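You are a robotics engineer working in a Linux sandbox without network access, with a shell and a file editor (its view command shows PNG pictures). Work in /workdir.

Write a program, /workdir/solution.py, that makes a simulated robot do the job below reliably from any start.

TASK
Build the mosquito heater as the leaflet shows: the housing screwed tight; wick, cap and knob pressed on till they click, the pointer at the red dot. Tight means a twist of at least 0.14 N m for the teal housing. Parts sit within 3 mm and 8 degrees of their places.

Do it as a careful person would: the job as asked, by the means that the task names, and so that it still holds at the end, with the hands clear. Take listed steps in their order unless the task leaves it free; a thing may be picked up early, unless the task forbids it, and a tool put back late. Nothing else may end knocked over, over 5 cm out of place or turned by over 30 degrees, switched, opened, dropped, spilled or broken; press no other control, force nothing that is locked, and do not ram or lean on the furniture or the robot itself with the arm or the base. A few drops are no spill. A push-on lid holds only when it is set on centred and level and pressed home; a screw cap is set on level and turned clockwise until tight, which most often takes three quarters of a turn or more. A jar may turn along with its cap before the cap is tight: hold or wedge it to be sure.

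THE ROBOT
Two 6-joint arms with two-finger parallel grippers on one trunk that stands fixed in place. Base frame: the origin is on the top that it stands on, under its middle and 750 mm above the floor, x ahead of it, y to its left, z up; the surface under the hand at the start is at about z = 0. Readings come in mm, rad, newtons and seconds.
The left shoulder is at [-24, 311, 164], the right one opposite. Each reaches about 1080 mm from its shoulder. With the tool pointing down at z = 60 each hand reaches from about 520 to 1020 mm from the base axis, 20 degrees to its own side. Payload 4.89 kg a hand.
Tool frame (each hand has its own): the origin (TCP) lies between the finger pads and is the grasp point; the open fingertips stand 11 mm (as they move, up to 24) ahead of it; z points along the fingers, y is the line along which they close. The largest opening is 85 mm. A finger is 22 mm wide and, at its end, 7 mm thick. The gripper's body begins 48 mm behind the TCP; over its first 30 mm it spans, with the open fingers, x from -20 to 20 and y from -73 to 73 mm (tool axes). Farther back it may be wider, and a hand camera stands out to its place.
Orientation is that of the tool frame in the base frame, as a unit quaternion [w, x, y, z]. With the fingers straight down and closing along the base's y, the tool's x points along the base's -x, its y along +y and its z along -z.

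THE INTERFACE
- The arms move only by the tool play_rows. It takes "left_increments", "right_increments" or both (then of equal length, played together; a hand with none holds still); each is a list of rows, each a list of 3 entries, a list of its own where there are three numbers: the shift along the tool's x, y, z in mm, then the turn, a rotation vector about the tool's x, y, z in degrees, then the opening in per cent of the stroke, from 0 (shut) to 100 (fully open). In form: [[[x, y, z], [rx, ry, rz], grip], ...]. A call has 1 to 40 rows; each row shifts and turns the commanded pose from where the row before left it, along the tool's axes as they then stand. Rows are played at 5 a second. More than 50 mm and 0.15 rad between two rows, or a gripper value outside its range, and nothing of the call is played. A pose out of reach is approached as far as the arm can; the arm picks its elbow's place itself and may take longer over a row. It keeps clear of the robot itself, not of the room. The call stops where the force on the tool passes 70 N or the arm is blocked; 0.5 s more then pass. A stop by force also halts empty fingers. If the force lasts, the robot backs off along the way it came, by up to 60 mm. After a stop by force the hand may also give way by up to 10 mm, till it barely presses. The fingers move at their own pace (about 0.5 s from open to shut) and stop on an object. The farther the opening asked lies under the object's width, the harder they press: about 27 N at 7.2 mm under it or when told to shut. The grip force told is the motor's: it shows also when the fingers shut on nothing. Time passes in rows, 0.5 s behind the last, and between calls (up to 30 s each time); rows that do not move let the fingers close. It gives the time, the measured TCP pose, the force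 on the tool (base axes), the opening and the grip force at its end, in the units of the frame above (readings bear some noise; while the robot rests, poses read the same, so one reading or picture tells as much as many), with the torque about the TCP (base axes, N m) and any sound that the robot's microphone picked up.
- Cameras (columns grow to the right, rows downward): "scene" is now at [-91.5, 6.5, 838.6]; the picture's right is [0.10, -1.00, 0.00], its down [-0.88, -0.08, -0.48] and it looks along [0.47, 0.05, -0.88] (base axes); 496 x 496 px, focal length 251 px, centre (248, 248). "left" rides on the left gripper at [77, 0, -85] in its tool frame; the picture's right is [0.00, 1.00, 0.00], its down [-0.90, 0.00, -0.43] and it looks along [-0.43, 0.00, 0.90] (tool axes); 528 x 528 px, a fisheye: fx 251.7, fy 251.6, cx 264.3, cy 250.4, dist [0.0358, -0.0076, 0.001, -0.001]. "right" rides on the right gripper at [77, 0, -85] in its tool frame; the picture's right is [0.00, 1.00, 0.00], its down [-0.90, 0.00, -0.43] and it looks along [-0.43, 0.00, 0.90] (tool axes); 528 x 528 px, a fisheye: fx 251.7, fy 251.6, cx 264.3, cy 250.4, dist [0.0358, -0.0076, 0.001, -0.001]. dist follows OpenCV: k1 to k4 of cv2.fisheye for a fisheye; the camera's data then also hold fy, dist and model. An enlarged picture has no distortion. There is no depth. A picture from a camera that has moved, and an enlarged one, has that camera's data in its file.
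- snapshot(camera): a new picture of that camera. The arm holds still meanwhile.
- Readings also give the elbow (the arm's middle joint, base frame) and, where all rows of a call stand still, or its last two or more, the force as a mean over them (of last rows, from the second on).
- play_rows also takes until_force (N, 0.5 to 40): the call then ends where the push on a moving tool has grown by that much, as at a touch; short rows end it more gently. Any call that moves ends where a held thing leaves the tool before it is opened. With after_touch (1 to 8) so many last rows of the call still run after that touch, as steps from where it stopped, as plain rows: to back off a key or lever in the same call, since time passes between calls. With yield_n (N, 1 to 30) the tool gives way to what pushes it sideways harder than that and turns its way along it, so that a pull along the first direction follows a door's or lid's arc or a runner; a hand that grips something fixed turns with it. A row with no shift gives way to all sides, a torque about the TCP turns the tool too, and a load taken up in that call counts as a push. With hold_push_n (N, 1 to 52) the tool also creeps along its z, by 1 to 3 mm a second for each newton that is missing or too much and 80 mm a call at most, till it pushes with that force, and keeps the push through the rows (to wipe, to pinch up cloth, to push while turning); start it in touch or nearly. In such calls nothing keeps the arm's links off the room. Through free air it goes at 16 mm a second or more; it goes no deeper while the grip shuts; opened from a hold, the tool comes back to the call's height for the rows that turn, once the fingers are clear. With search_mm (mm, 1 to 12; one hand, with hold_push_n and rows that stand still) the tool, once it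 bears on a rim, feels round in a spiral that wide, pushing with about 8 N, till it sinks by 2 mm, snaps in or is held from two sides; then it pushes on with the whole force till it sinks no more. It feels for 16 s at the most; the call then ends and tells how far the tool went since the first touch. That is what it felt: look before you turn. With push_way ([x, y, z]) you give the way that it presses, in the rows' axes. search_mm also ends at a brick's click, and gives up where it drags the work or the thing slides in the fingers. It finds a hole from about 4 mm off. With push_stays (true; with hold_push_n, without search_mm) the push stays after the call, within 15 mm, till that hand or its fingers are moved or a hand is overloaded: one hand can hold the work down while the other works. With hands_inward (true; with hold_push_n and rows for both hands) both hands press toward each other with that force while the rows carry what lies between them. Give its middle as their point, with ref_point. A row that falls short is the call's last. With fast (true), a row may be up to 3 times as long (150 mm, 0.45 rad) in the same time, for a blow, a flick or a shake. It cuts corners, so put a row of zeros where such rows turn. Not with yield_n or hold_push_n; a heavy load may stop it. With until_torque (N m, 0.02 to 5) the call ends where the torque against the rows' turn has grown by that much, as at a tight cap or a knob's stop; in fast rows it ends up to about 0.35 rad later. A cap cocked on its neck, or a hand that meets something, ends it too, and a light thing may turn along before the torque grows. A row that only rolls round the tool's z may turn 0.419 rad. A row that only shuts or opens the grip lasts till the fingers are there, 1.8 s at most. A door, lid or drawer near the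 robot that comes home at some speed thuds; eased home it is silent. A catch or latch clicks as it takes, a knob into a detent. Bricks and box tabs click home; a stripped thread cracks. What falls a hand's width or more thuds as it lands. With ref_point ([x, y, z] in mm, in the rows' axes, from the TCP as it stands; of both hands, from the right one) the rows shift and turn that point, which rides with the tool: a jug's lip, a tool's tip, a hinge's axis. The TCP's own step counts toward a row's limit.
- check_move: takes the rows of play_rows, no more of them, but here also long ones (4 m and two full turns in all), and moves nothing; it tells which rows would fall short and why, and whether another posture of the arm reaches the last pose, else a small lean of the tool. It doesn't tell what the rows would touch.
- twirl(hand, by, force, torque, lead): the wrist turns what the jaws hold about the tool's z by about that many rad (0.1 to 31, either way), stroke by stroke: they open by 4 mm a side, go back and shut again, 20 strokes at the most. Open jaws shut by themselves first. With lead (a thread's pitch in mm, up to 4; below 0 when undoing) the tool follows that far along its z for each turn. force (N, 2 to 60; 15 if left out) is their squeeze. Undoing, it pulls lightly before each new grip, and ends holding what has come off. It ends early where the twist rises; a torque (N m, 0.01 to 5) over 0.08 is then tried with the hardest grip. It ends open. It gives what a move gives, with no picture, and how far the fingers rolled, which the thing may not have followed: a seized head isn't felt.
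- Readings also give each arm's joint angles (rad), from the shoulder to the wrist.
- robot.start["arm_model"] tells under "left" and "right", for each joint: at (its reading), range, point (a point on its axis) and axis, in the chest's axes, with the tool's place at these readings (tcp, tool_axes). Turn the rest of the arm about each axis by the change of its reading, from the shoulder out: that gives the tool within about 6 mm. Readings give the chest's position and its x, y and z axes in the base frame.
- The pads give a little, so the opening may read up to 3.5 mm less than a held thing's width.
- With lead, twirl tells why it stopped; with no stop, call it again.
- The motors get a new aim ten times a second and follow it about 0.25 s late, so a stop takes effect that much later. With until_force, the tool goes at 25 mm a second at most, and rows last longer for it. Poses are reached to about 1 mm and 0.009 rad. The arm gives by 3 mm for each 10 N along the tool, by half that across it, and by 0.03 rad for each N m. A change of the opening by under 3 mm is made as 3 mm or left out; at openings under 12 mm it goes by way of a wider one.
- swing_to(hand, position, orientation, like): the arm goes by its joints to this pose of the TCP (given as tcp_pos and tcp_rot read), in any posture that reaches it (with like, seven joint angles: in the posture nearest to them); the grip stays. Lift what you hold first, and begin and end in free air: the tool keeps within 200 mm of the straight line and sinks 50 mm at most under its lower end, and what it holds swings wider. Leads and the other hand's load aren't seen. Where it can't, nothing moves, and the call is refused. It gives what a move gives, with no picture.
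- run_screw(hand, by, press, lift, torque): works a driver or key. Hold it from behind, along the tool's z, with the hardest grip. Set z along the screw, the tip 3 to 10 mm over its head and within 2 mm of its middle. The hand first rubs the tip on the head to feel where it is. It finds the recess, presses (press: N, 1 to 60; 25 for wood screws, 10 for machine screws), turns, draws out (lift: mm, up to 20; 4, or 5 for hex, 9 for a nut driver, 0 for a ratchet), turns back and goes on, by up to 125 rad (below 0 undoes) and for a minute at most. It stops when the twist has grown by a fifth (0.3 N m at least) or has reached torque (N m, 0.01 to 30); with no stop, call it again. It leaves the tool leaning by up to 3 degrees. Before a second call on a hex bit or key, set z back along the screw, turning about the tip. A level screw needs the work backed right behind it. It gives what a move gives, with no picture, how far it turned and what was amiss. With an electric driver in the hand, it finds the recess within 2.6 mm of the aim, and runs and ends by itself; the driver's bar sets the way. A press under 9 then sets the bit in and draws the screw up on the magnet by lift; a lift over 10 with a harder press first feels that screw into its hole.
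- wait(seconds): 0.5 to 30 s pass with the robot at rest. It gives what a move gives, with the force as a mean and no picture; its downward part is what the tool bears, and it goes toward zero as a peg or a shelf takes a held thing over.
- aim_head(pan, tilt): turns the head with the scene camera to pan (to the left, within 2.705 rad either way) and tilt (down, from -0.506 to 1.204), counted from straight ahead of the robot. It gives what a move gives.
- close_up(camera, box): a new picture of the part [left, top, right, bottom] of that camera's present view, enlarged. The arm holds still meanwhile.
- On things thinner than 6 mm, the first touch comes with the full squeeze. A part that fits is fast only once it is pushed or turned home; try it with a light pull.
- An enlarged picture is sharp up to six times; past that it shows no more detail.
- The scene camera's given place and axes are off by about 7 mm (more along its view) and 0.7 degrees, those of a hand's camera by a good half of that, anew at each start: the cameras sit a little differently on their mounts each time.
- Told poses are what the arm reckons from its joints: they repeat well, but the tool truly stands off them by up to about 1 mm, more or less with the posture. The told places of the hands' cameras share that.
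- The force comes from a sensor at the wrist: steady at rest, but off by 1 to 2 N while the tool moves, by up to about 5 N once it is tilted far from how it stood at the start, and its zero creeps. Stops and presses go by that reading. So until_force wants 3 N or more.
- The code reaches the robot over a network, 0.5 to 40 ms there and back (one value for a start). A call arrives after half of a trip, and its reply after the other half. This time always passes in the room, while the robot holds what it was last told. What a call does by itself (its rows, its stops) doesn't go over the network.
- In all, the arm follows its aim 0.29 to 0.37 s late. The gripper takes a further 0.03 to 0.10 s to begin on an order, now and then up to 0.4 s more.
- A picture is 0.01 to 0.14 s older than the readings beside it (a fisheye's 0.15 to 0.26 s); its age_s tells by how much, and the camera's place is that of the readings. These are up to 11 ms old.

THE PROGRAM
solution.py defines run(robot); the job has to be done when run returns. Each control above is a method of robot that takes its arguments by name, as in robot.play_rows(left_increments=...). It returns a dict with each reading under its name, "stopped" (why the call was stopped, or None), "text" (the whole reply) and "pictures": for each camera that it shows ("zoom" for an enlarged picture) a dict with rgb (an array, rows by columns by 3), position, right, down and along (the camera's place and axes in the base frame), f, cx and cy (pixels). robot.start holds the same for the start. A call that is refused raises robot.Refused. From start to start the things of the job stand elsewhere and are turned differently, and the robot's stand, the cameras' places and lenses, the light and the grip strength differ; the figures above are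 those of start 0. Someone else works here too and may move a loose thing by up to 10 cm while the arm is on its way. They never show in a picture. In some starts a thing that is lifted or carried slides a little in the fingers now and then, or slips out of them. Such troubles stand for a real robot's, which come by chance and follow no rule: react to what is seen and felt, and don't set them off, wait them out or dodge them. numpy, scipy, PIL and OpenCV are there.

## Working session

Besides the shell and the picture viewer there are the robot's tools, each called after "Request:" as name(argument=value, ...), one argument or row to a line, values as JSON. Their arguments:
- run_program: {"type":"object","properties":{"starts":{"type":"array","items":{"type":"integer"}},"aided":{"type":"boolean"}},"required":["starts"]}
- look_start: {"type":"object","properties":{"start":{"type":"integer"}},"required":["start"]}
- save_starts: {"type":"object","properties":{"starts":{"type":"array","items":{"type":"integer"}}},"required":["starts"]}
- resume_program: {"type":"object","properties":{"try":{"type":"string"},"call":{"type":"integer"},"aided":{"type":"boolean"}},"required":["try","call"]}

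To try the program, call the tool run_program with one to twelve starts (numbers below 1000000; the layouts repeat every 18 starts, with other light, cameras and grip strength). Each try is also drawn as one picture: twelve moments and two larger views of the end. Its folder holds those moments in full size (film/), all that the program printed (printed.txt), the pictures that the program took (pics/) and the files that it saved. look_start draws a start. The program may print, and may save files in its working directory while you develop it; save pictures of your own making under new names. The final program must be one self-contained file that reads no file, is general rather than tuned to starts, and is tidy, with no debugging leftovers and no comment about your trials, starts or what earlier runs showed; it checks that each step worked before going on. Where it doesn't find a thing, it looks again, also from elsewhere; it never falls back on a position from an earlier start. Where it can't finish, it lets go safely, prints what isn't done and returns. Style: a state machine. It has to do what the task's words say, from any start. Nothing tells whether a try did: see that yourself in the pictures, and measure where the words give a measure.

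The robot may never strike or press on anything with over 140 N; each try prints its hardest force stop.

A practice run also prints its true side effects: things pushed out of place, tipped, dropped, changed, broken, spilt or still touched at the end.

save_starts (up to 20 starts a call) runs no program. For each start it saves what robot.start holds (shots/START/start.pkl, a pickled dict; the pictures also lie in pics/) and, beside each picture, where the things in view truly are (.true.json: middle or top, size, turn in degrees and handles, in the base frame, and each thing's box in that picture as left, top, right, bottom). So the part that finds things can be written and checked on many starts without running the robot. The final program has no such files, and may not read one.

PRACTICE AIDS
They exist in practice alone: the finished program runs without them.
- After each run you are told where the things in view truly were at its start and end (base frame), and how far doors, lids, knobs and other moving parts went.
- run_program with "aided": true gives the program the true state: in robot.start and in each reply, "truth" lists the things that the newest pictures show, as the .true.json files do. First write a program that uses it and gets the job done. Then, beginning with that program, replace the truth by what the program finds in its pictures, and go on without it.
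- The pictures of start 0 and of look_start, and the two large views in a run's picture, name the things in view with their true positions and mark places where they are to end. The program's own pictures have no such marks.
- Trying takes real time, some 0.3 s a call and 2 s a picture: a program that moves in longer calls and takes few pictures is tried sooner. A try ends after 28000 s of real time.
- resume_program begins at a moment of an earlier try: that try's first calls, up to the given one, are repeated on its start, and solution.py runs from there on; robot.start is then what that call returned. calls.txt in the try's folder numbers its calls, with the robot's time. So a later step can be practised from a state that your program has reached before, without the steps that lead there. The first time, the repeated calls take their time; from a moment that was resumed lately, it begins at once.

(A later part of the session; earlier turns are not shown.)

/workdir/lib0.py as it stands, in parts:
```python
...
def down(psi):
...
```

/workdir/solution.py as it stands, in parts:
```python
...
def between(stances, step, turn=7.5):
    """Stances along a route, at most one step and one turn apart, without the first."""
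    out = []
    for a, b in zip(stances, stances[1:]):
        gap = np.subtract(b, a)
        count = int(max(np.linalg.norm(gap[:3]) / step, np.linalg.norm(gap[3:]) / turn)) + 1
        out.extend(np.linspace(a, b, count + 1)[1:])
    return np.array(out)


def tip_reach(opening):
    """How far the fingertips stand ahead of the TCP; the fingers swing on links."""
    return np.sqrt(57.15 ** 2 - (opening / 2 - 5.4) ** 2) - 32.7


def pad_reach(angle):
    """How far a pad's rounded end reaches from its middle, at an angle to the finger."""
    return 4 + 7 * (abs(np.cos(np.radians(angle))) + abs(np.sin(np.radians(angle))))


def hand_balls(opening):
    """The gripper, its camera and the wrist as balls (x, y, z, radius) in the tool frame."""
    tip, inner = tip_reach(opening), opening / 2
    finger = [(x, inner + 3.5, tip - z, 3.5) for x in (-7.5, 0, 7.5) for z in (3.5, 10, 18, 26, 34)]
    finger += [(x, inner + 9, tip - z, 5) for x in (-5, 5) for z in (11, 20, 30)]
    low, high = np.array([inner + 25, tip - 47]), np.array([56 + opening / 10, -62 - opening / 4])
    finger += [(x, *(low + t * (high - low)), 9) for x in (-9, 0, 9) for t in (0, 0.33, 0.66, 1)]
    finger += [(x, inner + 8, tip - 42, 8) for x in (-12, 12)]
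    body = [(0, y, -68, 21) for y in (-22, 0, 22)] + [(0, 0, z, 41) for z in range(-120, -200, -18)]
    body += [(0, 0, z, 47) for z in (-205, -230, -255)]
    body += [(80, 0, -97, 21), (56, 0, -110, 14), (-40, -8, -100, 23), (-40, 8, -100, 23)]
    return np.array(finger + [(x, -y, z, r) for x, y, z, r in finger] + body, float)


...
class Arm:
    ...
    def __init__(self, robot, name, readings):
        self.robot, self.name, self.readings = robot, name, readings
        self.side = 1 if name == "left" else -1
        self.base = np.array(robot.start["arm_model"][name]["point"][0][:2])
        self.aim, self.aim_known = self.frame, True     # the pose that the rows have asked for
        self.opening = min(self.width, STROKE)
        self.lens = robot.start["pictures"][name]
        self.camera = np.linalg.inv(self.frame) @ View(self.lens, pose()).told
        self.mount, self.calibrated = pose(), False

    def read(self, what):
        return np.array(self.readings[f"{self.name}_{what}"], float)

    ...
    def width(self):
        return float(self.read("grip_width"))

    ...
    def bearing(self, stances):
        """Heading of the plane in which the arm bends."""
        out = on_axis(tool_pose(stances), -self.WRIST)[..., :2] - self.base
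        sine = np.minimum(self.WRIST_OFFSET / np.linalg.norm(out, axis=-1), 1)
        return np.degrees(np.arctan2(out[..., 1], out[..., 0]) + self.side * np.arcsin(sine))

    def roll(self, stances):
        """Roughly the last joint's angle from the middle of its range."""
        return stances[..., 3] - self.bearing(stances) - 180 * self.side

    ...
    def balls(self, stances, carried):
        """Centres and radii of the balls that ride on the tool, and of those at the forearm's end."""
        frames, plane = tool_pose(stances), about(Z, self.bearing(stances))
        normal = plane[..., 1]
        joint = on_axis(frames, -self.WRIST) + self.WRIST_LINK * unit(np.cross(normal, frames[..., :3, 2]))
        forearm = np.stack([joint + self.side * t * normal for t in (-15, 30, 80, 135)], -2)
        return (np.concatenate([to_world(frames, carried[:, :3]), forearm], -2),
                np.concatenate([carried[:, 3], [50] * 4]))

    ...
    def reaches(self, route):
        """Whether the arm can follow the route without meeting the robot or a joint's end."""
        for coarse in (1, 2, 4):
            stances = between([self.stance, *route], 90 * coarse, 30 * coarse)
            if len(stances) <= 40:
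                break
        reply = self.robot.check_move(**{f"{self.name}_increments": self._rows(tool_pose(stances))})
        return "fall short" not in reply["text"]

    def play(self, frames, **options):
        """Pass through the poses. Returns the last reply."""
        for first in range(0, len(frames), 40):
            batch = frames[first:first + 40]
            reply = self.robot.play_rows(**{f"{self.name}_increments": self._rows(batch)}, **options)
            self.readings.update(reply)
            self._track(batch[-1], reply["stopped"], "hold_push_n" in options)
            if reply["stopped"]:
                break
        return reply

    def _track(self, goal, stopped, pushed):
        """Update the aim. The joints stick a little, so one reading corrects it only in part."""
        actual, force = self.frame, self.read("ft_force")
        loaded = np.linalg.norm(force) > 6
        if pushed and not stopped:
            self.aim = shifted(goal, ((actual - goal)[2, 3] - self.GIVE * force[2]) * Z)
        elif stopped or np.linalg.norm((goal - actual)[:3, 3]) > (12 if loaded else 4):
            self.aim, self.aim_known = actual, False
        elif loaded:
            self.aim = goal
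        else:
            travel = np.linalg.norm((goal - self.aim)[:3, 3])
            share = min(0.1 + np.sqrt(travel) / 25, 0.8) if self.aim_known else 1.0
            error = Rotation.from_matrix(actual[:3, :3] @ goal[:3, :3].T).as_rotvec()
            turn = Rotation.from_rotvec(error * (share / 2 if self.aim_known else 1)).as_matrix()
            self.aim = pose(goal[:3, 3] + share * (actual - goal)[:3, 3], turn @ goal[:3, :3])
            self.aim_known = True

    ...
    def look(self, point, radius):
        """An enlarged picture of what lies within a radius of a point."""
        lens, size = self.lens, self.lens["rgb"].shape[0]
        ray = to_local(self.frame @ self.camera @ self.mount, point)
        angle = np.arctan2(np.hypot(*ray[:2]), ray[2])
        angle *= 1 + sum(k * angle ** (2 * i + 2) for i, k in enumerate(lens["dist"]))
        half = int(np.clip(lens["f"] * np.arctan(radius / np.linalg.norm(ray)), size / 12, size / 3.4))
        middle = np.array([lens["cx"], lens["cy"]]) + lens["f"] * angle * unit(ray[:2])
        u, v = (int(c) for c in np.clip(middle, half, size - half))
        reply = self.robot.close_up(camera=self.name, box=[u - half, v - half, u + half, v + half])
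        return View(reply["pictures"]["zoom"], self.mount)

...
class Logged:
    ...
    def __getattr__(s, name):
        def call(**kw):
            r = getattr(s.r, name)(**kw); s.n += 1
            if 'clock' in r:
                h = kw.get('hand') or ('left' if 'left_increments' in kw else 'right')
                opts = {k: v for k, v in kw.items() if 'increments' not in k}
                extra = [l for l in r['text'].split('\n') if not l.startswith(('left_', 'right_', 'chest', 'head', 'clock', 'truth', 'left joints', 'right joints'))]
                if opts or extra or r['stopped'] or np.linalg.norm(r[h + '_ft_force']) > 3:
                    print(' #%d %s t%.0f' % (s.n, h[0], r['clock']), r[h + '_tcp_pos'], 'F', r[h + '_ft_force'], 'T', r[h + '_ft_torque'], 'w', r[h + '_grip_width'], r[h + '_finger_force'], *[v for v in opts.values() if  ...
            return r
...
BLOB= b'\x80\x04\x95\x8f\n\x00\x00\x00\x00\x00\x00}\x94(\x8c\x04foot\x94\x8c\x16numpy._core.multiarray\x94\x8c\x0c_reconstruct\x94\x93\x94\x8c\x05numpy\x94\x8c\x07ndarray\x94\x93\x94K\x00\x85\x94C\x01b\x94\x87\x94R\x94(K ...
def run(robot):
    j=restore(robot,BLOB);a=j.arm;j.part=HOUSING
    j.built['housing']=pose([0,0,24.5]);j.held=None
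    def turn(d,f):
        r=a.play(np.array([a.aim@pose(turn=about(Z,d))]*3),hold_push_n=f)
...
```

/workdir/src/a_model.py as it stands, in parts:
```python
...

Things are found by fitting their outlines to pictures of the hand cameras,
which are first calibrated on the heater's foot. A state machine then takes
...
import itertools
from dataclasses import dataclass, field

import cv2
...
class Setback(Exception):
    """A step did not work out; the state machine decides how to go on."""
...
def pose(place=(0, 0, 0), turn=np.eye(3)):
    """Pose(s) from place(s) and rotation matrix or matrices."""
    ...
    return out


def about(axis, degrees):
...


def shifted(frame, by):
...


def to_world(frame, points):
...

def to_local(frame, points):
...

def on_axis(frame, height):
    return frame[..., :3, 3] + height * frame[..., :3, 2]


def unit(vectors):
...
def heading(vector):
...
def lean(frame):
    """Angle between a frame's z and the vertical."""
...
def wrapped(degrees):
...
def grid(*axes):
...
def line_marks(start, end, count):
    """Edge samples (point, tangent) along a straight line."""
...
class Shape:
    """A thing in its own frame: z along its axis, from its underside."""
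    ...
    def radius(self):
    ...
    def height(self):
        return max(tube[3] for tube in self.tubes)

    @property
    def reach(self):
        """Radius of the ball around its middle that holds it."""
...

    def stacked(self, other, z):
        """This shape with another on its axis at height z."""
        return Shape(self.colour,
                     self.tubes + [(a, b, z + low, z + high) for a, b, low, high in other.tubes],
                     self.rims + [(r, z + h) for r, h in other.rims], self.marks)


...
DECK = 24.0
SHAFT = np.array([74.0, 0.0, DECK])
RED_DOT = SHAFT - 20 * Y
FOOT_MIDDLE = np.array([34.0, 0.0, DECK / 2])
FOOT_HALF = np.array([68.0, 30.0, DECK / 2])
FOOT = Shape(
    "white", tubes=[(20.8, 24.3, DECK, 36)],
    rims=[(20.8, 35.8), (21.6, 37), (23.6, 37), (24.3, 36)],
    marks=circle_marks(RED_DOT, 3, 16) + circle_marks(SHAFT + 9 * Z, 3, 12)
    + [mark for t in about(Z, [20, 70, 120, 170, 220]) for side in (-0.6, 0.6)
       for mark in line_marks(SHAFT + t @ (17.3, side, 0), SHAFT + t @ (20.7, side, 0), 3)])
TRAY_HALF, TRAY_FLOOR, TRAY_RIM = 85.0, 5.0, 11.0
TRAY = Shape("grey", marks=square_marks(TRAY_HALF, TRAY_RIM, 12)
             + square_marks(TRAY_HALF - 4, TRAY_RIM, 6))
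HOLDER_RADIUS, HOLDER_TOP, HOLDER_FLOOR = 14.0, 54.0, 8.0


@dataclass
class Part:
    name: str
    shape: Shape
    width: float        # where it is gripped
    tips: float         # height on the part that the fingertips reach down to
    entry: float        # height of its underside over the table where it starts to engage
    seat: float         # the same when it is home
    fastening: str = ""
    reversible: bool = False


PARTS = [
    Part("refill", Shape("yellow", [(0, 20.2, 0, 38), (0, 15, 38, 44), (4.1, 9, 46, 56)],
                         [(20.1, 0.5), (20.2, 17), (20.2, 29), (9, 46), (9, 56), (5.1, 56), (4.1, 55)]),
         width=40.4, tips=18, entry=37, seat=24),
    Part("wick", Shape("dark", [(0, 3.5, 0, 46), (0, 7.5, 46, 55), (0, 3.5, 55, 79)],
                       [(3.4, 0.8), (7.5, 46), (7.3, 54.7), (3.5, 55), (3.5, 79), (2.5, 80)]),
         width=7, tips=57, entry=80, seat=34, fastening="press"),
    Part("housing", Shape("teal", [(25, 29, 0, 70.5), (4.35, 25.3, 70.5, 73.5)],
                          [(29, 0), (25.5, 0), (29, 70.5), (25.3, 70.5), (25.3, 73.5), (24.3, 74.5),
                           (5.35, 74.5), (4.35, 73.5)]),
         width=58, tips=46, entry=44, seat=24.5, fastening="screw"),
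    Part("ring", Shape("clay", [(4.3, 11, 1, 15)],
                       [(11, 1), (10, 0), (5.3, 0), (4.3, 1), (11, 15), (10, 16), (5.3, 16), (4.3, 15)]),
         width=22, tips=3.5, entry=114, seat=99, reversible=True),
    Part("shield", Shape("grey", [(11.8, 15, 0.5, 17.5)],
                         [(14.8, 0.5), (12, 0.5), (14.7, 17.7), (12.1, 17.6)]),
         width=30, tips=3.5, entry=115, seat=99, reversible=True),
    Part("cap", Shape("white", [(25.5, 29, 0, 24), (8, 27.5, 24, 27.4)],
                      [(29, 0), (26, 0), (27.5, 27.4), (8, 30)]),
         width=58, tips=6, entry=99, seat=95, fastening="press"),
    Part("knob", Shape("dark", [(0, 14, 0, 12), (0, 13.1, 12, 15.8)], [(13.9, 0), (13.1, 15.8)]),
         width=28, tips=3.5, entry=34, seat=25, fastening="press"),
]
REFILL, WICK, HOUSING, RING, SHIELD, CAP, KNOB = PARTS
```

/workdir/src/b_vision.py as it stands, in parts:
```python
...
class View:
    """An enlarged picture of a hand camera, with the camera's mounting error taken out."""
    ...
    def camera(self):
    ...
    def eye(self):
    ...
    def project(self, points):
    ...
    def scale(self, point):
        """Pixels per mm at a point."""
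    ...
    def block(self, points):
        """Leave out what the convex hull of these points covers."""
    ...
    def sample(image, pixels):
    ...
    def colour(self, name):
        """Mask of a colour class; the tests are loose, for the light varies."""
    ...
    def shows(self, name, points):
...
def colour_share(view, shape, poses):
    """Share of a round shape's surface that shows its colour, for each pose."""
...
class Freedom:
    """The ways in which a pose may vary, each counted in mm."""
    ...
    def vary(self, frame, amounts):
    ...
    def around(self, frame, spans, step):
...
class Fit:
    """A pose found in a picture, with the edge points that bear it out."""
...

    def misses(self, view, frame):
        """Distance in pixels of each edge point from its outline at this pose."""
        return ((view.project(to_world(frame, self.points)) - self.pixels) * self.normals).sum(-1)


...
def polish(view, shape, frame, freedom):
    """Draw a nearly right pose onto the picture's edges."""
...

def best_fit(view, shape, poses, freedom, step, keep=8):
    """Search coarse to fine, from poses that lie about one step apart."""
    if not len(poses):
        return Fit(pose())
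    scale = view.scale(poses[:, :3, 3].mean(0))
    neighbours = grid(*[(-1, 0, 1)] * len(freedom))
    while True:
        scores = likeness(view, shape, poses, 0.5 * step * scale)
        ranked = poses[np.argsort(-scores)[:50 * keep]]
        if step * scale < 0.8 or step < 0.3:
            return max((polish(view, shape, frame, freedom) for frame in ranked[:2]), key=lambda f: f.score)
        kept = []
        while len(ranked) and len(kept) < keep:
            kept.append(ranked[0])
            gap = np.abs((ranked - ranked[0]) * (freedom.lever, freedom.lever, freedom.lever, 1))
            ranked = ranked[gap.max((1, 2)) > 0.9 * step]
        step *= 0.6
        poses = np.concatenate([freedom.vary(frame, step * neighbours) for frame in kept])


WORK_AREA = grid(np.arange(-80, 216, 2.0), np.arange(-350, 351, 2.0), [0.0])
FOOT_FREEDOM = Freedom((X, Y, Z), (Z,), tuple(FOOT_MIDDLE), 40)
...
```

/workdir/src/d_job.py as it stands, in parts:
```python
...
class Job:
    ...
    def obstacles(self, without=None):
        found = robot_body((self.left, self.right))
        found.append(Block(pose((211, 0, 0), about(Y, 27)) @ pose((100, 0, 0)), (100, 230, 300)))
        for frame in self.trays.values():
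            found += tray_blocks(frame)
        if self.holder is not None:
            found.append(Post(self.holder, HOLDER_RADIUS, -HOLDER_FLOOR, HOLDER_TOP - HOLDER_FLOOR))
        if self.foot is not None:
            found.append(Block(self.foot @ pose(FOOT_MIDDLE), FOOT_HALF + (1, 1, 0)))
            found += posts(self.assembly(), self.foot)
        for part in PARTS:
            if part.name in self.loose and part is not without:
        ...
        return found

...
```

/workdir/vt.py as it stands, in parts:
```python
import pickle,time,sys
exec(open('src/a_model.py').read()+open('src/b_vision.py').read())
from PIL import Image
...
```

View /workdir/runs/014_start15/pics/174_zoom.png

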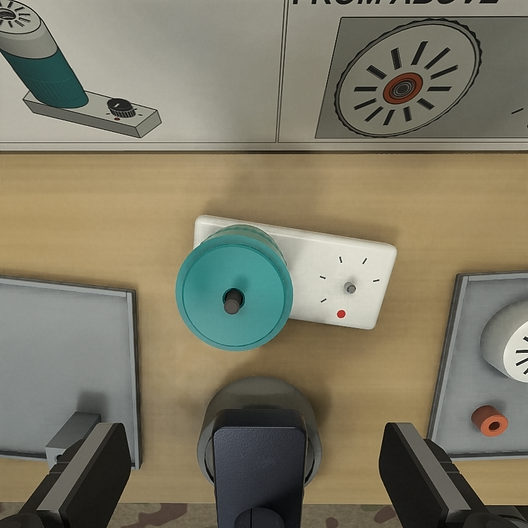

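```bash
cd /workdir && cp -r src src_old && python3 - <<'EOF'
import re
s=open('src/a_model.py').read()
s=s.replace('''from dataclasses import dataclass, field
''','''from dataclasses import dataclass, field, replace
from enum import Enum, auto
''')
s=s.replace('''        return max(tube[3] for tube in self.tubes)

''','''        return max(z for _, z in self.rims)

    @property
    def middle(self):
        return self.height / 2 * Z

''')
s=s.replace('''    def stacked(self''','''    def skin(self):
        """Points on its flanks and along its axis."""
        return np.array([point + z * Z for _, outer, low, high in self.tubes
                         for z in np.linspace(low, high, int((high - low) / 15) + 2)
                         for point in [0 * X, *(about(Z, np.arange(0, 360, 30)) @ (outer * X))]])

    def stacked(self''')
s=s.replace('''def on_axis(frame, height):
    return frame[..., :3, 3] + height * frame[..., :3, 2]
''','''def point_of(frame, point):
    return frame[..., :3, 3] + frame[..., :3, :3] @ point


def apart(a, b):
    """Level distance between points."""
    return np.linalg.norm(np.asarray(a)[..., :2] - np.asarray(b)[..., :2], axis=-1)
''')
i=s.index('HOLDER_RADIUS')
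s=s[:i]+'''HOLDER_RADIUS, HOLDER_TOP, HOLDER_FLOOR = 14.0, 54.0, 8.0

# The leaflet's frame lies in the middle of its lower edge, with x toward its back.
LEAFLET_HALF, LEAFLET_LENGTH, LEAFLET_LEAN = 210.0, 297.0, about(Y, 27)
LEAFLET = Shape("white", marks=line_marks(-LEAFLET_HALF * Y, LEAFLET_HALF * Y, 30)
                + [mark for y in (-LEAFLET_HALF, LEAFLET_HALF)
                   for mark in line_marks(y * Y, y * Y + LEAFLET_LEAN @ (100 * Z), 8)])


@dataclass(eq=False)
class Part:
    name: str
    shape: Shape
    width: float        # where it is gripped
    tips: float         # height on the part that the fingertips reach down to
    entry: float        # height of its underside over the table where it starts to engage,
    rest: float         # where it comes to rest,
    seat: float         # and where it is home
    fastening: str = ""


PARTS = [
    Part("refill", Shape("yellow", [(0, 20.2, 0, 38), (0, 15, 38, 44), (4.1, 9, 46, 56)],
                         [(20.1, 0.5), (20.2, 17), (20.2, 29), (9, 46), (9, 56), (5.1, 56), (4.1, 55)]),
         width=40.4, tips=18, entry=37, rest=24, seat=24),
    Part("wick", Shape("dark", [(0, 3.5, 0, 46), (0, 7.5, 46, 55), (0, 3.5, 55, 79)],
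                       [(3.4, 0.8), (7.5, 46), (7.3, 54.7), (3.5, 55), (3.5, 79), (2.5, 80)]),
         width=7, tips=57, entry=80, rest=36, seat=34, fastening="press"),
    Part("housing", Shape("teal", [(25, 29, 0, 70.5), (4.35, 25.3, 70.5, 73.5)],
                          [(29, 0), (25.5, 0), (29, 70.5), (25.3, 70.5), (25.3, 73.5), (24.3, 74.5),
                           (5.35, 74.5), (4.35, 73.5)]),
         width=58, tips=46, entry=44, rest=30.5, seat=24.5, fastening="screw"),
    Part("ring", Shape("clay", [(4.35, 11, 0, 15)],
                       [(11, 0), (4.35, 0.2), (11, 15), (10, 16), (5.35, 16), (4.35, 15)]),
         width=22, tips=3, entry=114, rest=99, seat=99),
    Part("shield", Shape("grey", [(11.8, 14.85, 0, 17.2)],
                         [(14.85, 0), (12.6, 0), (11.8, 0.8), (14.85, 17.6), (14.45, 18), (12.6, 18),
                          (11.8, 17.2)]),
         width=29.7, tips=3, entry=115, rest=99, seat=99),
    Part("cap", Shape("white", [(25.5, 29.1, 0, 26), (8, 27.5, 26, 27.5)],
                      [(29.1, 0), (26, 0), (27.55, 27.5), (8, 30)]),
         width=58, tips=6, entry=99, rest=96.5, seat=95, fastening="press"),
    Part("knob", Shape("dark", [(0, 13.9, 0, 12), (0, 13.1, 12, 15.5)], [(13.9, 0), (13.1, 15.5)]),
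         width=28, tips=3, entry=34, rest=27, seat=25, fastening="press"),
]
REFILL, WICK, HOUSING, RING, SHIELD, CAP, KNOB = PARTS

POINTER = [(0.8, -1.4, 16.1), (12, -1.4, 16.1), (12, 1.4, 16.1), (0.8, 1.4, 16.1)]
POINTED_KNOB = replace(KNOB.shape, marks=[mark for i, count in enumerate((2, 10, 2, 10))
                                          for mark in line_marks(POINTER[i - 1], POINTER[i], count)])
'''
open('src/a_model.py','w').write(s)

s=open('src/b_vision.py').read()
s=s.replace('''    def misses(self, view, frame):''','''    def convinces(self, score=0.33, support=0.65):
        return self.score >= score and self.support >= support

    def misses(self, view, frame):''')
s=s.replace('''            return max((polish(view, shape, frame, freedom) for frame in ranked[:2]), key=lambda f: f.score)''','''            return best_of(polish(view, shape, frame, freedom) for frame in ranked[:2])''')
s=s.replace('''def best_fit(''','''def best_of(fits):
    return max(fits, key=lambda fit: fit.score)


def best_fit(''')
i=s.index('WORK_AREA =')
s=s[:i]+'''def places_near(middle, radius, step):
    """Points on the table's top around a middle."""
    span = np.arange(-radius, radius + step / 2, step)
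    places = grid(span, span, [0.0])
    return places[apart(places, 0 * X) <= radius] + (*middle[:2], 0)


FOOT_FREEDOM = Freedom((X, Y, Z), (Z,), FOOT_MIDDLE, 40)


def find_foot(view, shape, near, heights=(0,)):
    """Look for the foot in a wide area, starting from its red dot."""
    poses, turns = [], about(Z, np.arange(0, 360, 2))
    for z in heights:
        dots = places_near(near, 220, 2) + (DECK + z) * Z
        for dot in dots[view.shows("red", dots) > 0.5]:
            if view.shows("grey", dot + turns[::20] @ (6 * X)).mean() > 0.6:
                poses.extend(pose(dot - turns @ RED_DOT, turns))
    return best_fit(view, shape, np.array(poses), FOOT_FREEDOM, 2)


def find_tray(view, near):
    places = places_near(near, 110, 4)
    floor = grid([-50, 0, 50], [-50, 0, 50], [TRAY_FLOOR])
    places = places[view.shows("grey", places[:, None] + floor).mean(1) > 0.5]
    poses = pose(places[:, None], about(Z, np.arange(-45, 45, 3))).reshape(-1, 4, 4)
    return best_fit(view, TRAY, poses, Freedom((X, Y), (Z,), lever=TRAY_HALF), 4)


def find_leaflet(view, near):
    poses = pose(places_near(near, 120, 5)[:, None], about(Z, np.arange(-16, 17, 2))).reshape(-1, 4, 4)
    edge = grid([0], np.linspace(-0.9, 0.9, 9) * LEAFLET_HALF, [0])
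    paper, before = (view.shows("grey", to_world(poses, edge + x * X)).mean(1) for x in (12, -12))
    contrast = paper - before
    return best_fit(view, LEAFLET, poses[contrast >= contrast.max() - 0.4],
                    Freedom((X, Y), (Z,), lever=0.7 * LEAFLET_HALF), 5)


STANDING, LYING, UPSIDE_DOWN = 0, 90, 180


def resting(shape, places, way):
    """Poses of a round shape that rests in one of the three ways with its middle over the places."""
    turns = about(Z, np.arange(0, 360, 150 / shape.reach) if way == LYING else [0]) @ about(Y, way)
    lift = shape.radius if way == LYING else shape.height / 2
    return pose(places[:, None] + lift * Z - turns @ shape.middle, turns).reshape(-1, 4, 4)


def with_pointer(view, fit, freedom):
    """A knob's fit turned so that its x lies along the white pointer; void where there is none."""
    angles = np.arange(0, 360, 1.0)
    spokes = to_world(fit.frame @ pose(turn=about(Z, angles)), grid(np.arange(5, 11.5), [-1, 1], [16]))
    light = view.sample(view.rgb, view.project(spokes)).mean((1, 2))
    if light.max() <= 1.4 * np.median(light):
        return Fit(fit.frame)
    frame = fit.frame @ pose(turn=about(Z, angles[light.argmax()]))
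    return polish(view, POINTED_KNOB, frame, replace(freedom, turns=(*freedom.turns, frame[:3, 2])))


def fit_loose(view, part, guess, spans):
    """A loose part's pose within spans (x, y, z) of a guess; it may lean on something."""
    shape, level = part.shape, Freedom((X, Y, Z))
    free = Freedom((X, Y, Z), tuple(guess[:3, :2].T), shape.middle, shape.reach)
    poses = level.around(guess, spans, 1.5)
    fit, freedom = best_fit(view, shape, poses, level, 1.5), level
    if 1 < lean(guess) < 179 or not fit.convinces(0.5, 0.85):
        leaning = best_fit(view, shape, poses, free, 2.5, keep=4)
        if leaning.score > fit.score + (0.06 if lean(guess) <= 1 else 0):
            fit, freedom = leaning, free
    return with_pointer(view, fit, freedom) if part is KNOB and lean(fit.frame) < 45 else fit


def is_part(part, fit):
    """The wick is thin and dark, so its edges are fainter than those of the other parts."""
    return fit.convinces(0.22, 0.6) if part is WICK else fit.convinces()
'''
open('src/b_vision.py','w').write(s)
EOF
cat > src/c_arm.py <<'EOF'


# ---------------------------------------------------------------- the arms
# A stance is (x, y, z, yaw, pitch) of the tool. Yaw is the heading of the
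# camera's side; a positive pitch leans the wrist toward that side.

STROKE = 85.0
SPARE = 14.0    # the fingers open so much wider than a part
PAD_HALF, PAD_LENGTH = 11.0, 37.5
FINGERS_DOWN = np.diag([1.0, -1.0, -1.0])
UP, YAW = np.eye(5)[2:4]


def tool_pose(stance):
    stance = np.asarray(stance, float)
    flat = stance.reshape(-1, 5)
    frames = pose(flat[:, :3], about(Z, flat[:, 3]) @ about(Y, flat[:, 4]) @ FINGERS_DOWN)
    return frames.reshape(stance.shape[:-1] + (4, 4))


def stances_for(point, targets, yaws, pitches):
    """Stances that bring a point of the tool's frame to the targets."""
    stances = np.stack(np.broadcast_arrays(*np.transpose(targets), yaws, pitches), -1).astype(float)
    stances[..., :3] -= tool_pose(stances)[..., :3, :3] @ point
    return stances


def between(stances, step, turn=7.5):
    """Stances along a route, at most one step and one turn apart, without the first."""
    out = []
    for a, b in zip(stances, stances[1:]):
        gap = np.subtract(b, a)
        count = int(max(np.linalg.norm(gap[:3]) / step, np.linalg.norm(gap[3:]) / turn)) + 1
        out.extend(np.linspace(a, b, count + 1)[1:])
    return np.array(out)


def tip_reach(opening):
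    """How far the fingertips stand ahead of the TCP; the fingers swing on links."""
    return np.sqrt(57.15 ** 2 - (opening / 2 - 5.4) ** 2) - 32.7


def pad_middle(opening):
    return (tip_reach(opening) - PAD_HALF) * Z


def pad_reach(angle):
    """How far a pad's rounded end reaches from its middle, at an angle to the finger."""
    return 4 + 7 * (abs(np.cos(np.radians(angle))) + abs(np.sin(np.radians(angle))))


def righting_pitch(held):
    """The tool's pitch at which a held part is upright."""
    return float(np.degrees(np.arctan2(-held[0, 2], -held[2, 2])))


def hand_balls(opening):
    """The gripper, its camera and the wrist as balls (x, y, z, radius) in the tool frame."""
    tip, inner = tip_reach(opening), opening / 2
    finger = [(x, inner + 3.5, tip - z, 3.5) for x in (-7.5, 0, 7.5) for z in (3.5, 10, 18, 26, 34)]
    finger += [(x, inner + 9, tip - z, 5) for x in (-5, 5) for z in (11, 20, 30)]
    low, high = np.array([inner + 25, tip - 47]), np.array([56 + opening / 10, -62 - opening / 4])
    finger += [(x, *(low + t * (high - low)), 9) for x in (-9, 0, 9) for t in (0, 0.33, 0.66, 1)]
    finger += [(x, inner + 8, tip - 42, 8) for x in (-12, 12)]
    body = [(0, y, -68, 21) for y in (-22, 0, 22)] + [(0, 0, z, 41) for z in range(-120, -200, -18)]
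    body += [(0, 0, z, 47) for z in (-205, -230, -255)]
    body += [(80, 0, -97, 21), (56, 0, -110, 14), (-40, -8, -100, 23), (-40, 8, -100, 23)]
    return np.array(finger + [(x, -y, z, r) for x, y, z, r in finger] + body, float)


def part_balls(part, frame):
    """A part as balls of no radius."""
    return np.pad(to_world(frame, part.shape.skin()), ((0, 0), (0, 1)))


class Arm:
    WRIST, WRIST_LINK, WRIST_OFFSET = 242.0, 100.0, 134.0
    GIVE = 0.3      # mm for each newton along the tool

    def __init__(self, robot, name, readings):
        self.robot, self.name, self.readings = robot, name, readings
        self.side = 1 if name == "left" else -1
        self.base = np.array(robot.start["arm_model"][name]["point"][0][:2])
        self.bias = np.zeros(3)                         # of the told position, against the camera's
        self.aim, self.aim_known = self.frame, True     # the pose that the rows have asked for
        self.opening = min(self.width, STROKE)
        self.lens = robot.start["pictures"][name]
        self.camera = np.linalg.inv(self.frame) @ View(self.lens, pose()).told
        self.mount, self.calibrated = pose(), False
        self.clicked = False

    def read(self, what):
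        return np.array(self.readings[f"{self.name}_{what}"], float)

    @property
    def frame(self):
        turn = Rotation.from_quat(np.roll(self.read("tcp_rot"), -1))
        return pose(self.read("tcp_pos") + self.bias, turn.as_matrix())

    @property
    def width(self):
        return float(self.read("grip_width"))

    @property
    def twist(self):
        """Torque against a clockwise turn."""
        return float(self.read("ft_torque")[2])

    @property
    def stance(self):
        frame = self.aim
        pitch = np.degrees(np.arctan2(-frame[2, 0], -frame[2, 2]))
        return self.unwound(np.array([*frame[:3, 3], heading(frame[:3, 1]) + 90, pitch]))

    def wrist(self, stances):
        return point_of(tool_pose(stances), -self.WRIST * Z)

    def bearing(self, stances):
        """Heading of the plane in which the arm bends."""
        out = self.wrist(stances)[..., :2] - self.base
        sine = np.minimum(self.WRIST_OFFSET / np.linalg.norm(out, axis=-1), 1)
        return np.degrees(np.arctan2(out[..., 1], out[..., 0]) + self.side * np.arcsin(sine))

    def roll(self, stances):
        """Roughly the last joint's angle from the middle of its range."""
        return stances[..., 3] - self.bearing(stances) - 180 * self.side

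    def unwound(self, stances):
        """The same poses with the yaw that the last joint can reach."""
        roll = self.roll(stances)
        return stances + np.multiply.outer(wrapped(roll) - roll, YAW)

    def might_reach(self, stances):
        return (np.abs(self.roll(stances)) < 165) & (apart(self.wrist(stances), self.base) > 245)

    def balls(self, stances, carried):
        """Centres and radii of the balls that ride on the tool, and of those at the forearm's end."""
        frames, normal = tool_pose(stances), about(Z, self.bearing(stances))[..., 1]
        joint = self.wrist(stances) + self.WRIST_LINK * unit(np.cross(normal, frames[..., :3, 2]))
        forearm = np.stack([joint + self.side * t * normal for t in (-15, 30, 80, 135)], -2)
        return (np.concatenate([to_world(frames, carried[:, :3]), forearm], -2),
                np.concatenate([carried[:, 3], [50] * 4]))

    def _rows(self, frames):
        steps = np.linalg.inv(np.concatenate([self.aim[None], frames[:-1]])) @ frames
        turns = Rotation.from_matrix(steps[:, :3, :3]).as_rotvec(degrees=True)
        return {f"{self.name}_increments": [[step[:3, 3].tolist(), turn.tolist(), 100 * self.opening / STROKE]
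                                            for step, turn in zip(steps, turns)]}

    def reaches(self, route):
        """Whether the arm can follow the route without meeting the robot or a joint's end."""
        for coarse in (1, 2, 4):
            stances = between([self.stance, *route], 90 * coarse, 30 * coarse)
            if len(stances) <= 40:
                break
        return "fall short" not in self.robot.check_move(**self._rows(tool_pose(stances)))["text"]

    def play(self, frames, **options):
        """Pass through the poses. Returns why the arm stopped early, or None."""
        for first in range(0, len(frames), 40):
            batch = frames[first:first + 40]
            reply = self.robot.play_rows(**self._rows(batch), **options)
            self.readings.update(reply)
            self._track(batch[-1], reply["stopped"] or "search_mm" in options, "hold_push_n" in options)
            self.clicked |= any("heard" in line and ("snap" in line or "click" in line)
                                for line in reply["text"].splitlines())
            if reply["stopped"]:
                return reply["stopped"]
        return None

    def _track(self, goal, diverted, pushed):
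        """Update the aim. The joints stick a little, so one reading corrects it only in part."""
        actual, force = self.frame, self.read("ft_force")
        loaded = np.linalg.norm(force) > 7
        if pushed:
            self.aim = actual if diverted else shifted(goal, (actual - goal)[2, 3] * Z)
            self.aim, self.aim_known = shifted(self.aim, -self.GIVE * force[2] * Z), False
        elif diverted or np.linalg.norm((goal - actual)[:3, 3]) > (12 if loaded else 4):
            self.aim, self.aim_known = actual, False
        elif loaded:
            self.aim = goal
        else:
            travel = np.linalg.norm((goal - self.aim)[:3, 3])
            share = min(0.1 + np.sqrt(travel) / 25, 0.8) if self.aim_known else 1.0
            error = Rotation.from_matrix(actual[:3, :3] @ goal[:3, :3].T).as_rotvec()
            turn = Rotation.from_rotvec(error * (share / 2 if self.aim_known else 1)).as_matrix()
            self.aim = pose(goal[:3, 3] + share * (actual - goal)[:3, 3], turn @ goal[:3, :3])
            self.aim_known = True

    def move(self, *route, step=30, turn=7.5, **options):
        """Follow a route and come to rest at its end."""
        stances = between([self.stance, *route, route[-1], route[-1]], step, turn)
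        return self.play(tool_pose(stances), **options)

    def stay(self, rows, **options):
        return self.play(np.array([self.aim] * rows), **options)

    def grip(self, opening):
        self.opening = float(np.clip(opening, 0, STROKE))
        self.stay(3)

    def press(self, force, **options):
        """Push straight down."""
        self.stay(4, hold_push_n=force, push_way=(-self.aim[2, :3]).tolist(), **options)

    def ease(self):
        """Take back a downward push."""
        slack = (self.frame - self.aim)[2, 3]
        if slack > 0.8:
            self.move(self.stance + slack * UP)

    def look(self, point, radius):
        """An enlarged picture of what lies within a radius of a point."""
        lens, size = self.lens, self.lens["rgb"].shape[0]
        ray = to_local(self.frame @ self.camera @ self.mount, point)
        angle = np.arctan2(np.hypot(*ray[:2]), ray[2])
        angle *= 1 + sum(k * angle ** (2 * i + 2) for i, k in enumerate(lens["dist"]))
        half = int(np.clip(lens["f"] * np.arctan(radius / np.linalg.norm(ray)), size / 12, size / 3.4))
        middle = np.array([lens["cx"], lens["cy"]]) + lens["f"] * angle * unit(ray[:2])
        u, v = (int(c) for c in np.clip(middle, half, size - half))
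        reply = self.robot.close_up(camera=self.name, box=[u - half, v - half, u + half, v + half])
        return View(reply["pictures"]["zoom"], self.mount)

    def tool_in(self, view):
        """The tool's pose when a picture was taken."""
        return view.told @ np.linalg.inv(self.camera)

    def block_fingers(self, view):
        inner, tip, tool = self.width / 2, tip_reach(self.width), self.tool_in(view)
        for side in (-1, 1):
            view.block(to_world(tool, grid([-12, 12], side * np.array([inner - 1, inner + 13]),
                                           [tip + 1, tip - PAD_LENGTH])))
            view.block(to_world(tool, grid([-19, 19], side * np.array([inner, inner + 33]),
                                           [tip - PAD_LENGTH, tip - 60])))

    def calibrate(self, sights):
        """Take the errors of camera mount and position reading from (tool pose, view, fit) of the foot.

        Returns the foot's pose, or None where the sights don't agree on one.
        """
        level, first = Freedom((X, Y), (Z,)), sights[0][2].frame

        def unpack(x):
            return (pose(x[:3], Rotation.from_rotvec(x[3:6], degrees=True).as_matrix()),
                    level.vary(shifted(first, -first[2, 3] * Z), x[6:])[0])

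        def misses(x):
            mount, foot = unpack(x)
            for _, view, _ in sights:
                view.mount = mount
            return [fit.misses(view, foot) / view.scale(foot[:3, 3]) for _, view, fit in sights]

        best = least_squares(lambda x: np.concatenate([*misses(x), x[:3] / 100, x[3:6] / 2]),
                             np.zeros(9), loss="soft_l1", f_scale=0.3).x
        if max(np.median(np.abs(miss)) for miss in misses(best)) > 0.45:
            return None
        self.mount, foot = unpack(best)
        offsets = np.linalg.lstsq(np.vstack([np.column_stack([tool[:3, :3], X, Y]) for tool, _, _ in sights]),
                                  np.concatenate([(view.told - tool)[:3, 3] for tool, view, _ in sights]),
                                  rcond=None)[0]
        turn = Rotation.from_matrix([tool[:3, :3].T @ view.told[:3, :3] for tool, view, _ in sights]).mean()
        self.camera, self.bias = pose(offsets[:3], turn.as_matrix()), np.append(offsets[3:], 0)
        self.aim, self.calibrated = shifted(self.aim, self.bias), True
        return foot
EOF
cat > src/d_scene.py <<'EOF'


# ------------------------------------------------- what stands on the table

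@dataclass
class Block:
    frame: np.ndarray
    half: tuple

    def distance(self, points):
        over = np.abs(to_local(self.frame, points)) - self.half
        return np.linalg.norm(np.maximum(over, 0), axis=-1) + np.minimum(over.max(-1), 0)


@dataclass
class Post:
    frame: np.ndarray
    radius: float
    low: float
    high: float

    def distance(self, points):
        local = to_local(self.frame, points)
        out = np.hypot(local[..., 0], local[..., 1]) - self.radius
        up = np.maximum(self.low - local[..., 2], local[..., 2] - self.high)
        return np.hypot(np.maximum(out, 0), np.maximum(up, 0)) + np.minimum(np.maximum(out, up), 0)


def posts(shape, frame):
    return [Post(frame, outer + 1, low, high) for _, outer, low, high in shape.tubes]


def gaps(obstacles, centres, radii=0):
    """The least gap between sets of balls and each obstacle, which is a list of solids."""
    return np.stack([np.min([(solid.distance(centres) - radii).min(-1) for solid in obstacle], 0)
                     for obstacle in obstacles], -1)


def crowding(gap):
    """A cost that grows as the gaps to the obstacles narrow."""
    return np.where(gap.min(-1) < 0.5, np.inf, (np.maximum(15 - gap, 0) ** 2).sum(-1))


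class Scene:
    """Where things were last seen."""

    def __init__(self, arms):
        mast = [Post(pose(), 58, 0, 46), Post(pose(), 50, 0, 80), Block(pose((-29, 0, 89)), (102, 29, 14)),
                Block(pose((-11, 0, 100), about(Y, -13)), (26, 19, 800))]
        self.robot_body = [mast] + [[Post(pose((*arm.base, 0)), 80, 0, 235)] for arm in arms]
        self.leaflet = self.foot = None
        self.trays = {}         # by side
        self.holders = {}       # the wick's holder, in the frame of the tray on that side
        self.loose = {}         # by part
        self.built = []

    def heater(self):
        """The foot's shape with the parts that are built on its collar."""
        shape = FOOT
        for part in self.built:
            if part is not KNOB:
                shape = shape.stacked(part.shape, part.seat)
        return shape

    def seat(self, part, height):
        """A part's pose over its place on the heater; for the knob, x points at the red dot."""
        return self.foot @ pose((SHAFT[0] if part is KNOB else 0, 0, height), about(Z, heading(RED_DOT - SHAFT)))

    def sits(self, part, frame, height):
        """Whether a part is upright on its place, no higher than so."""
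        return (apart(frame[:3, 3], self.seat(part, 0)[:3, 3]) < 4 and lean(frame) < 6
                and part.seat - 3 < frame[2, 3] < height)

    def obstacles(self, without=None):
        """Lists of solids; the first is the ground that the parts rest on."""
        found = [[Block(pose((0, 0, -50)), (2000, 2000, 50))], *self.robot_body]
        if self.leaflet is not None:
            found.append([Block(self.leaflet @ pose(turn=LEAFLET_LEAN) @ pose(100 * X),
                                (103, LEAFLET_HALF + 15, LEAFLET_LENGTH + 3))])
        for side, tray in self.trays.items():
            found[0].append(Block(tray, (TRAY_HALF, TRAY_HALF, TRAY_FLOOR)))
            found.append([Block(tray @ pose(t @ (TRAY_HALF - 2, 0, 0), t), (3, TRAY_HALF, TRAY_RIM))
                          for t in about(Z, [0, 90, 180, 270])])
            if side in self.holders:
                found.append([Post(tray @ self.holders[side], HOLDER_RADIUS, 0, HOLDER_TOP)])
        if self.foot is not None:
            found.append([Block(self.foot @ pose(FOOT_MIDDLE), FOOT_HALF + (1, 1, 0)),
                          *posts(self.heater(), self.foot)])
        return found + [posts(part.shape, frame) for part, frame in self.loose.items() if part is not without]

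    def surface(self, places):
        """The places raised onto the tray or the heater where one stands there."""
        places = places * (1, 1, 0)
        for tray in self.trays.values():
            places[np.abs(to_local(tray, places)[:, :2]).max(1) < TRAY_HALF, 2] = TRAY_FLOOR
        on_foot = to_local(self.foot, places)
        places[(np.abs(on_foot - FOOT_MIDDLE) < FOOT_HALF)[:, :2].all(1), 2] = DECK
        if HOUSING in self.built:
            places[apart(on_foot, 0 * X) < HOUSING.shape.radius, 2] = RING.seat
        return places

    def open_places(self, middle, radius, step):
        """Places around a middle where a loose part can lie."""
        places = self.surface(places_near(middle, radius, step))
        free = gaps(self.robot_body, places[:, None] + Z).min(1) > 3
        if self.leaflet is not None:
            x, y, _ = to_local(self.leaflet, places).T
            free &= (x < -3) | (np.abs(y) > LEAFLET_HALF + x)
        return places[free]

    def note(self, part, frame):
        """Remember a loose part; an upright wick tells where its holder is."""
        self.loose[part] = frame
        for side, tray in self.trays.items():
            place = to_local(tray, frame[:3, 3])
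            if part is WICK and lean(frame) < 10 and np.abs(place[:2]).max() < TRAY_HALF:
                self.holders[side] = pose(place * (1, 1, 0))


# ------------------------------------------------------ choosing stances

MAX_PITCH = 62.0
REGRASP_COST = 1500.0


class Planner:
    """Stances, with their costs, in which one arm can take or leave one part."""

    def __init__(self, scene, arm, part):
        self.scene, self.arm, self.part = scene, arm, part
        self.obstacles = scene.obstacles(without=part)
        self.hand = np.unique(np.vstack([hand_balls(part.width + SPARE), hand_balls(part.width)]), axis=0)

    def costs(self, stances):
        """For coming down into each stance and working the fingers there."""
        gap = np.min([gaps(self.obstacles, *self.arm.balls(stances + z * UP, self.hand))
                      for z in (0, 12, 28, 50)], 0)
        yaw, pitch = np.abs(stances[:, 3:].T)
        return np.where(self.arm.might_reach(stances),
                        crowding(gap) + 0.1 * yaw + 3 * pitch + 0.05 * pitch ** 2, np.inf)

    def over_seat(self, held, yaws, height):
        """Stances that hold the part upright over its place. The knob's pointer sets the yaw itself."""
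        seat, pitch = self.scene.seat(self.part, height), righting_pitch(held)
        if self.part is KNOB:
            pointer = (tool_pose((0, 0, 0, 0, pitch)) @ held)[:3, 0]
            yaws = np.full(np.shape(yaws), heading(seat[:3, 0]) - heading(pointer))
        return self.arm.unwound(stances_for(held[:3, 3], seat[:3, 3], yaws, pitch))

    def placings(self, held):
        stances = self.over_seat(held, np.arange(0, 360, 360 if self.part is KNOB else 15), self.part.rest + 2)
        pitch = righting_pitch(held)
        too_steep = abs(pitch) > (25 if self.part is KNOB else MAX_PITCH)
        return stances, self.costs(stances) + (np.inf if too_steep else 5 * max(pitch - 20, 0))

    def grasp_stances(self, frame):
        """With the pads as far down the part as its place and the ground allow."""
        part, shape = self.part, self.part.shape
        if lean(frame) < 20:
            angles = grid(np.arange(0, 360, 15), [0, -8, 8, -16, 16])
        elif lean(frame) < 160:
            angles = grid(heading(frame[:3, 2]) + np.array([0, 180]), np.arange(-60, 61, 7.5))
        else:
            angles = grid(np.arange(0, 360, 15), [0, -32, 32, -45, 45])
        ground = to_world(frame, shape.skin())[:, 2].min()
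        stances = []
        for yaw, pitch in angles:
            slant = righting_pitch(np.linalg.inv(tool_pose((0, 0, 0, yaw, pitch))) @ frame)
            depth = part.tips + pad_reach(slant)
            if abs(slant) > 110:
                depth = shape.height - depth
            pad = point_of(frame, depth * Z)
            pad[2] = max(pad[2], ground + 2 + pad_reach(pitch))
            stances.append(stances_for(pad_middle(part.width), pad, yaw, pitch))
        return self.arm.unwound(np.array(stances))

    def grasps(self, frame):
        """The costs include what is needed after the grasp: a placing, or setting down and turning over."""
        stances = self.grasp_stances(frame)
        costs, sequels = self.costs(stances), {}
        for i in np.flatnonzero(np.isfinite(costs)):
            held = np.linalg.inv(tool_pose(stances[i])) @ frame
            slant = righting_pitch(held)
            key = i if self.part is KNOB else round(slant / 4)
            if key not in sequels:
                quarter_turns = np.ceil((abs(slant) - MAX_PITCH) / 90)
                sequels[key] = min(self.placings(held)[1].min(), REGRASP_COST * (1 + quarter_turns))
            costs[i] += sequels[key]
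        return stances, costs

    def set_downs(self, held):
        """Stances that leave the part just over a free spot of a tray, as near upright as can be."""
        shape, slant = self.part.shape, righting_pitch(held)
        span = np.linspace(-1, 1, 5) * (TRAY_HALF - shape.reach - 20)
        spots = np.concatenate([to_world(tray, grid(span, span, [0])) for tray in self.scene.trays.values()])
        spots = spots[apart(spots, self.arm.base) > 300]
        load = part_balls(self.part, held)
        options = []
        for way in (STANDING, LYING, UPSIDE_DOWN) if self.part is not WICK else (LYING,):
            pitch = slant - np.copysign(way, slant)
            if abs(pitch) > MAX_PITCH:
                continue
            yaws = np.arange(0, 360, 30)
            stances = self.arm.unwound(stances_for(point_of(held, shape.middle), np.repeat(spots, len(yaws), 0),
                                                   np.tile(yaws, len(spots)), pitch))
            centres, radii = self.arm.balls(stances[:1], np.vstack([load, self.hand]))
            stances += (TRAY_FLOOR + 3 - (centres[..., 2] - radii).min()) * UP
            costs = (self.costs(stances) + REGRASP_COST * way / 90
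                     + crowding(gaps(self.obstacles[1:], to_world(tool_pose(stances), load[:, :3])) / 2))
            if way == LYING:
                next_grasps = stances + (0, 0, 5, 0, -np.copysign(40, slant) - pitch)
                costs += np.minimum(self.costs(next_grasps), REGRASP_COST)
            options.append((stances, costs))
        if not options:
            raise Setback(f"the {self.part.name} can't be set down as it is held")
        return tuple(np.concatenate(column) for column in zip(*options))

    def lift(self, frame):
        """How far the part must rise to be clear of what it stands in."""
        skin = to_world(frame, self.part.shape.skin())
        return next((z for z in range(20, 120, 10) if gaps(self.obstacles, skin + z * Z).min() > 6), 20)
EOF
cat > src/e_job.py <<'EOF'


# ------------------------------------------------------- the state machine

class State(Enum):
    CHANGE_ARM = auto()
    CALIBRATE = auto()
    SURVEY = auto()
    FIND = auto()
    APPROACH = auto()
    GRASP = auto()
    CARRY = auto()
    SET_DOWN = auto()
    INSERT = auto()
    PRESS = auto()
    SCREW = auto()
    INSPECT = auto()
    RECOVER = auto()
    GIVE_UP = auto()
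    WITHDRAW = auto()
    END = auto()


# Stances from which the hand camera overlooks the table before the robot, and how far it sees there.
HIGH_LOOKOUT = np.array([150.0, 0, 330, 0, 0])
LOOKOUTS = np.array([(110.0, 0, 190, 0, 0), (85, 190, 190, 0, 0), (85, -190, 190, 0, 0)])
FAR_LOOKOUTS = np.array([(220.0, 290, 330, 0, 0), (220, -290, 330, 0, 0)])
SIGHT = 170.0

MAX_SETBACKS = 10           # for one part
TOUCH = 4.0                 # N
BUMP = 7.0                  # N
PRESS_FORCES = (12, 18, 24, 30)
SCREW_PUSH, TIGHTEN_PUSH = 10, 16       # N; the push also keeps the foot from turning along
SNUG, TIGHT, END_STOP = 0.1, 0.19, 0.32     # N m


class Job:
    def __init__(self, robot):
        self.robot = robot
        readings = dict(robot.start)
        self.arm, self.idle_arm = Arm(robot, "left", readings), Arm(robot, "right", readings)
        self.scene = Scene((self.arm, self.idle_arm))
        self.held = None        # the carried part's pose in the tool frame
        self.target = None      # the stance that the hand is about to go down into
        self.setbacks = 0

    def run(self):
        state = State.CHANGE_ARM
        while state is not State.END:
            try:
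                state = getattr(self, state.name.lower())()
            except (Setback, self.robot.Refused) as trouble:
                print(f"{self.part.name}, {state.name.lower()}: {trouble}")
                self.setbacks += 1
                state = {State.GIVE_UP: State.WITHDRAW, State.WITHDRAW: State.END}.get(state, State.RECOVER)
        missing = [part.name for part in PARTS if part not in self.scene.built]
        print(f"Not done: {', '.join(missing)}." if missing else "The heater is built.")

    @property
    def part(self):
        """The part whose turn it is."""
        return PARTS[min(len(self.scene.built), len(PARTS) - 1)]

    @property
    def planner(self):
        return Planner(self.scene, self.arm, self.part)

    # ---- moving

    def route_to(self, goal, then=()):
        """The lowest clear route up, across and down to a stance, or None."""
        arm, start, obstacles = self.arm, self.arm.stance, self.scene.obstacles()
        carried = hand_balls(arm.width)
        if self.held is not None:
            carried = np.vstack([carried, part_balls(self.part, self.held)])
        needed = np.minimum(gaps(obstacles, *arm.balls(np.array([start, goal]), carried)).min(0) - 1, 15)
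        refusals = 0
        for lift, detour in itertools.product(range(0, 240, 20), (None, 130, 180)):
            top = max(start[2], goal[2]) + lift
            route = [start + (top - start[2]) * UP, goal + (top - goal[2]) * UP, goal]
            if detour:
                route.insert(1, np.r_[detour, (route[0][1:] + route[1][1:]) / 2])
            if (gaps(obstacles, *arm.balls(between([start, *route], 10, 6), carried)) >= needed).all():
                if arm.reaches([*route, *then]):
                    return route
                refusals += 1
                if refusals == 3:
                    break
        return None

    def travel(self, *route):
        stopped = self.arm.move(*route, step=35 if self.held is None else 20)
        if stopped:
            raise Setback(f"stopped on the way ({stopped})")

    def go(self, goal):
        """Travel to a stance if there is a route."""
        route = self.route_to(goal) if self.arm.might_reach(goal) else None
        if route:
            self.travel(*route)
        return route is not None

    def hover(self, stances, costs, height):
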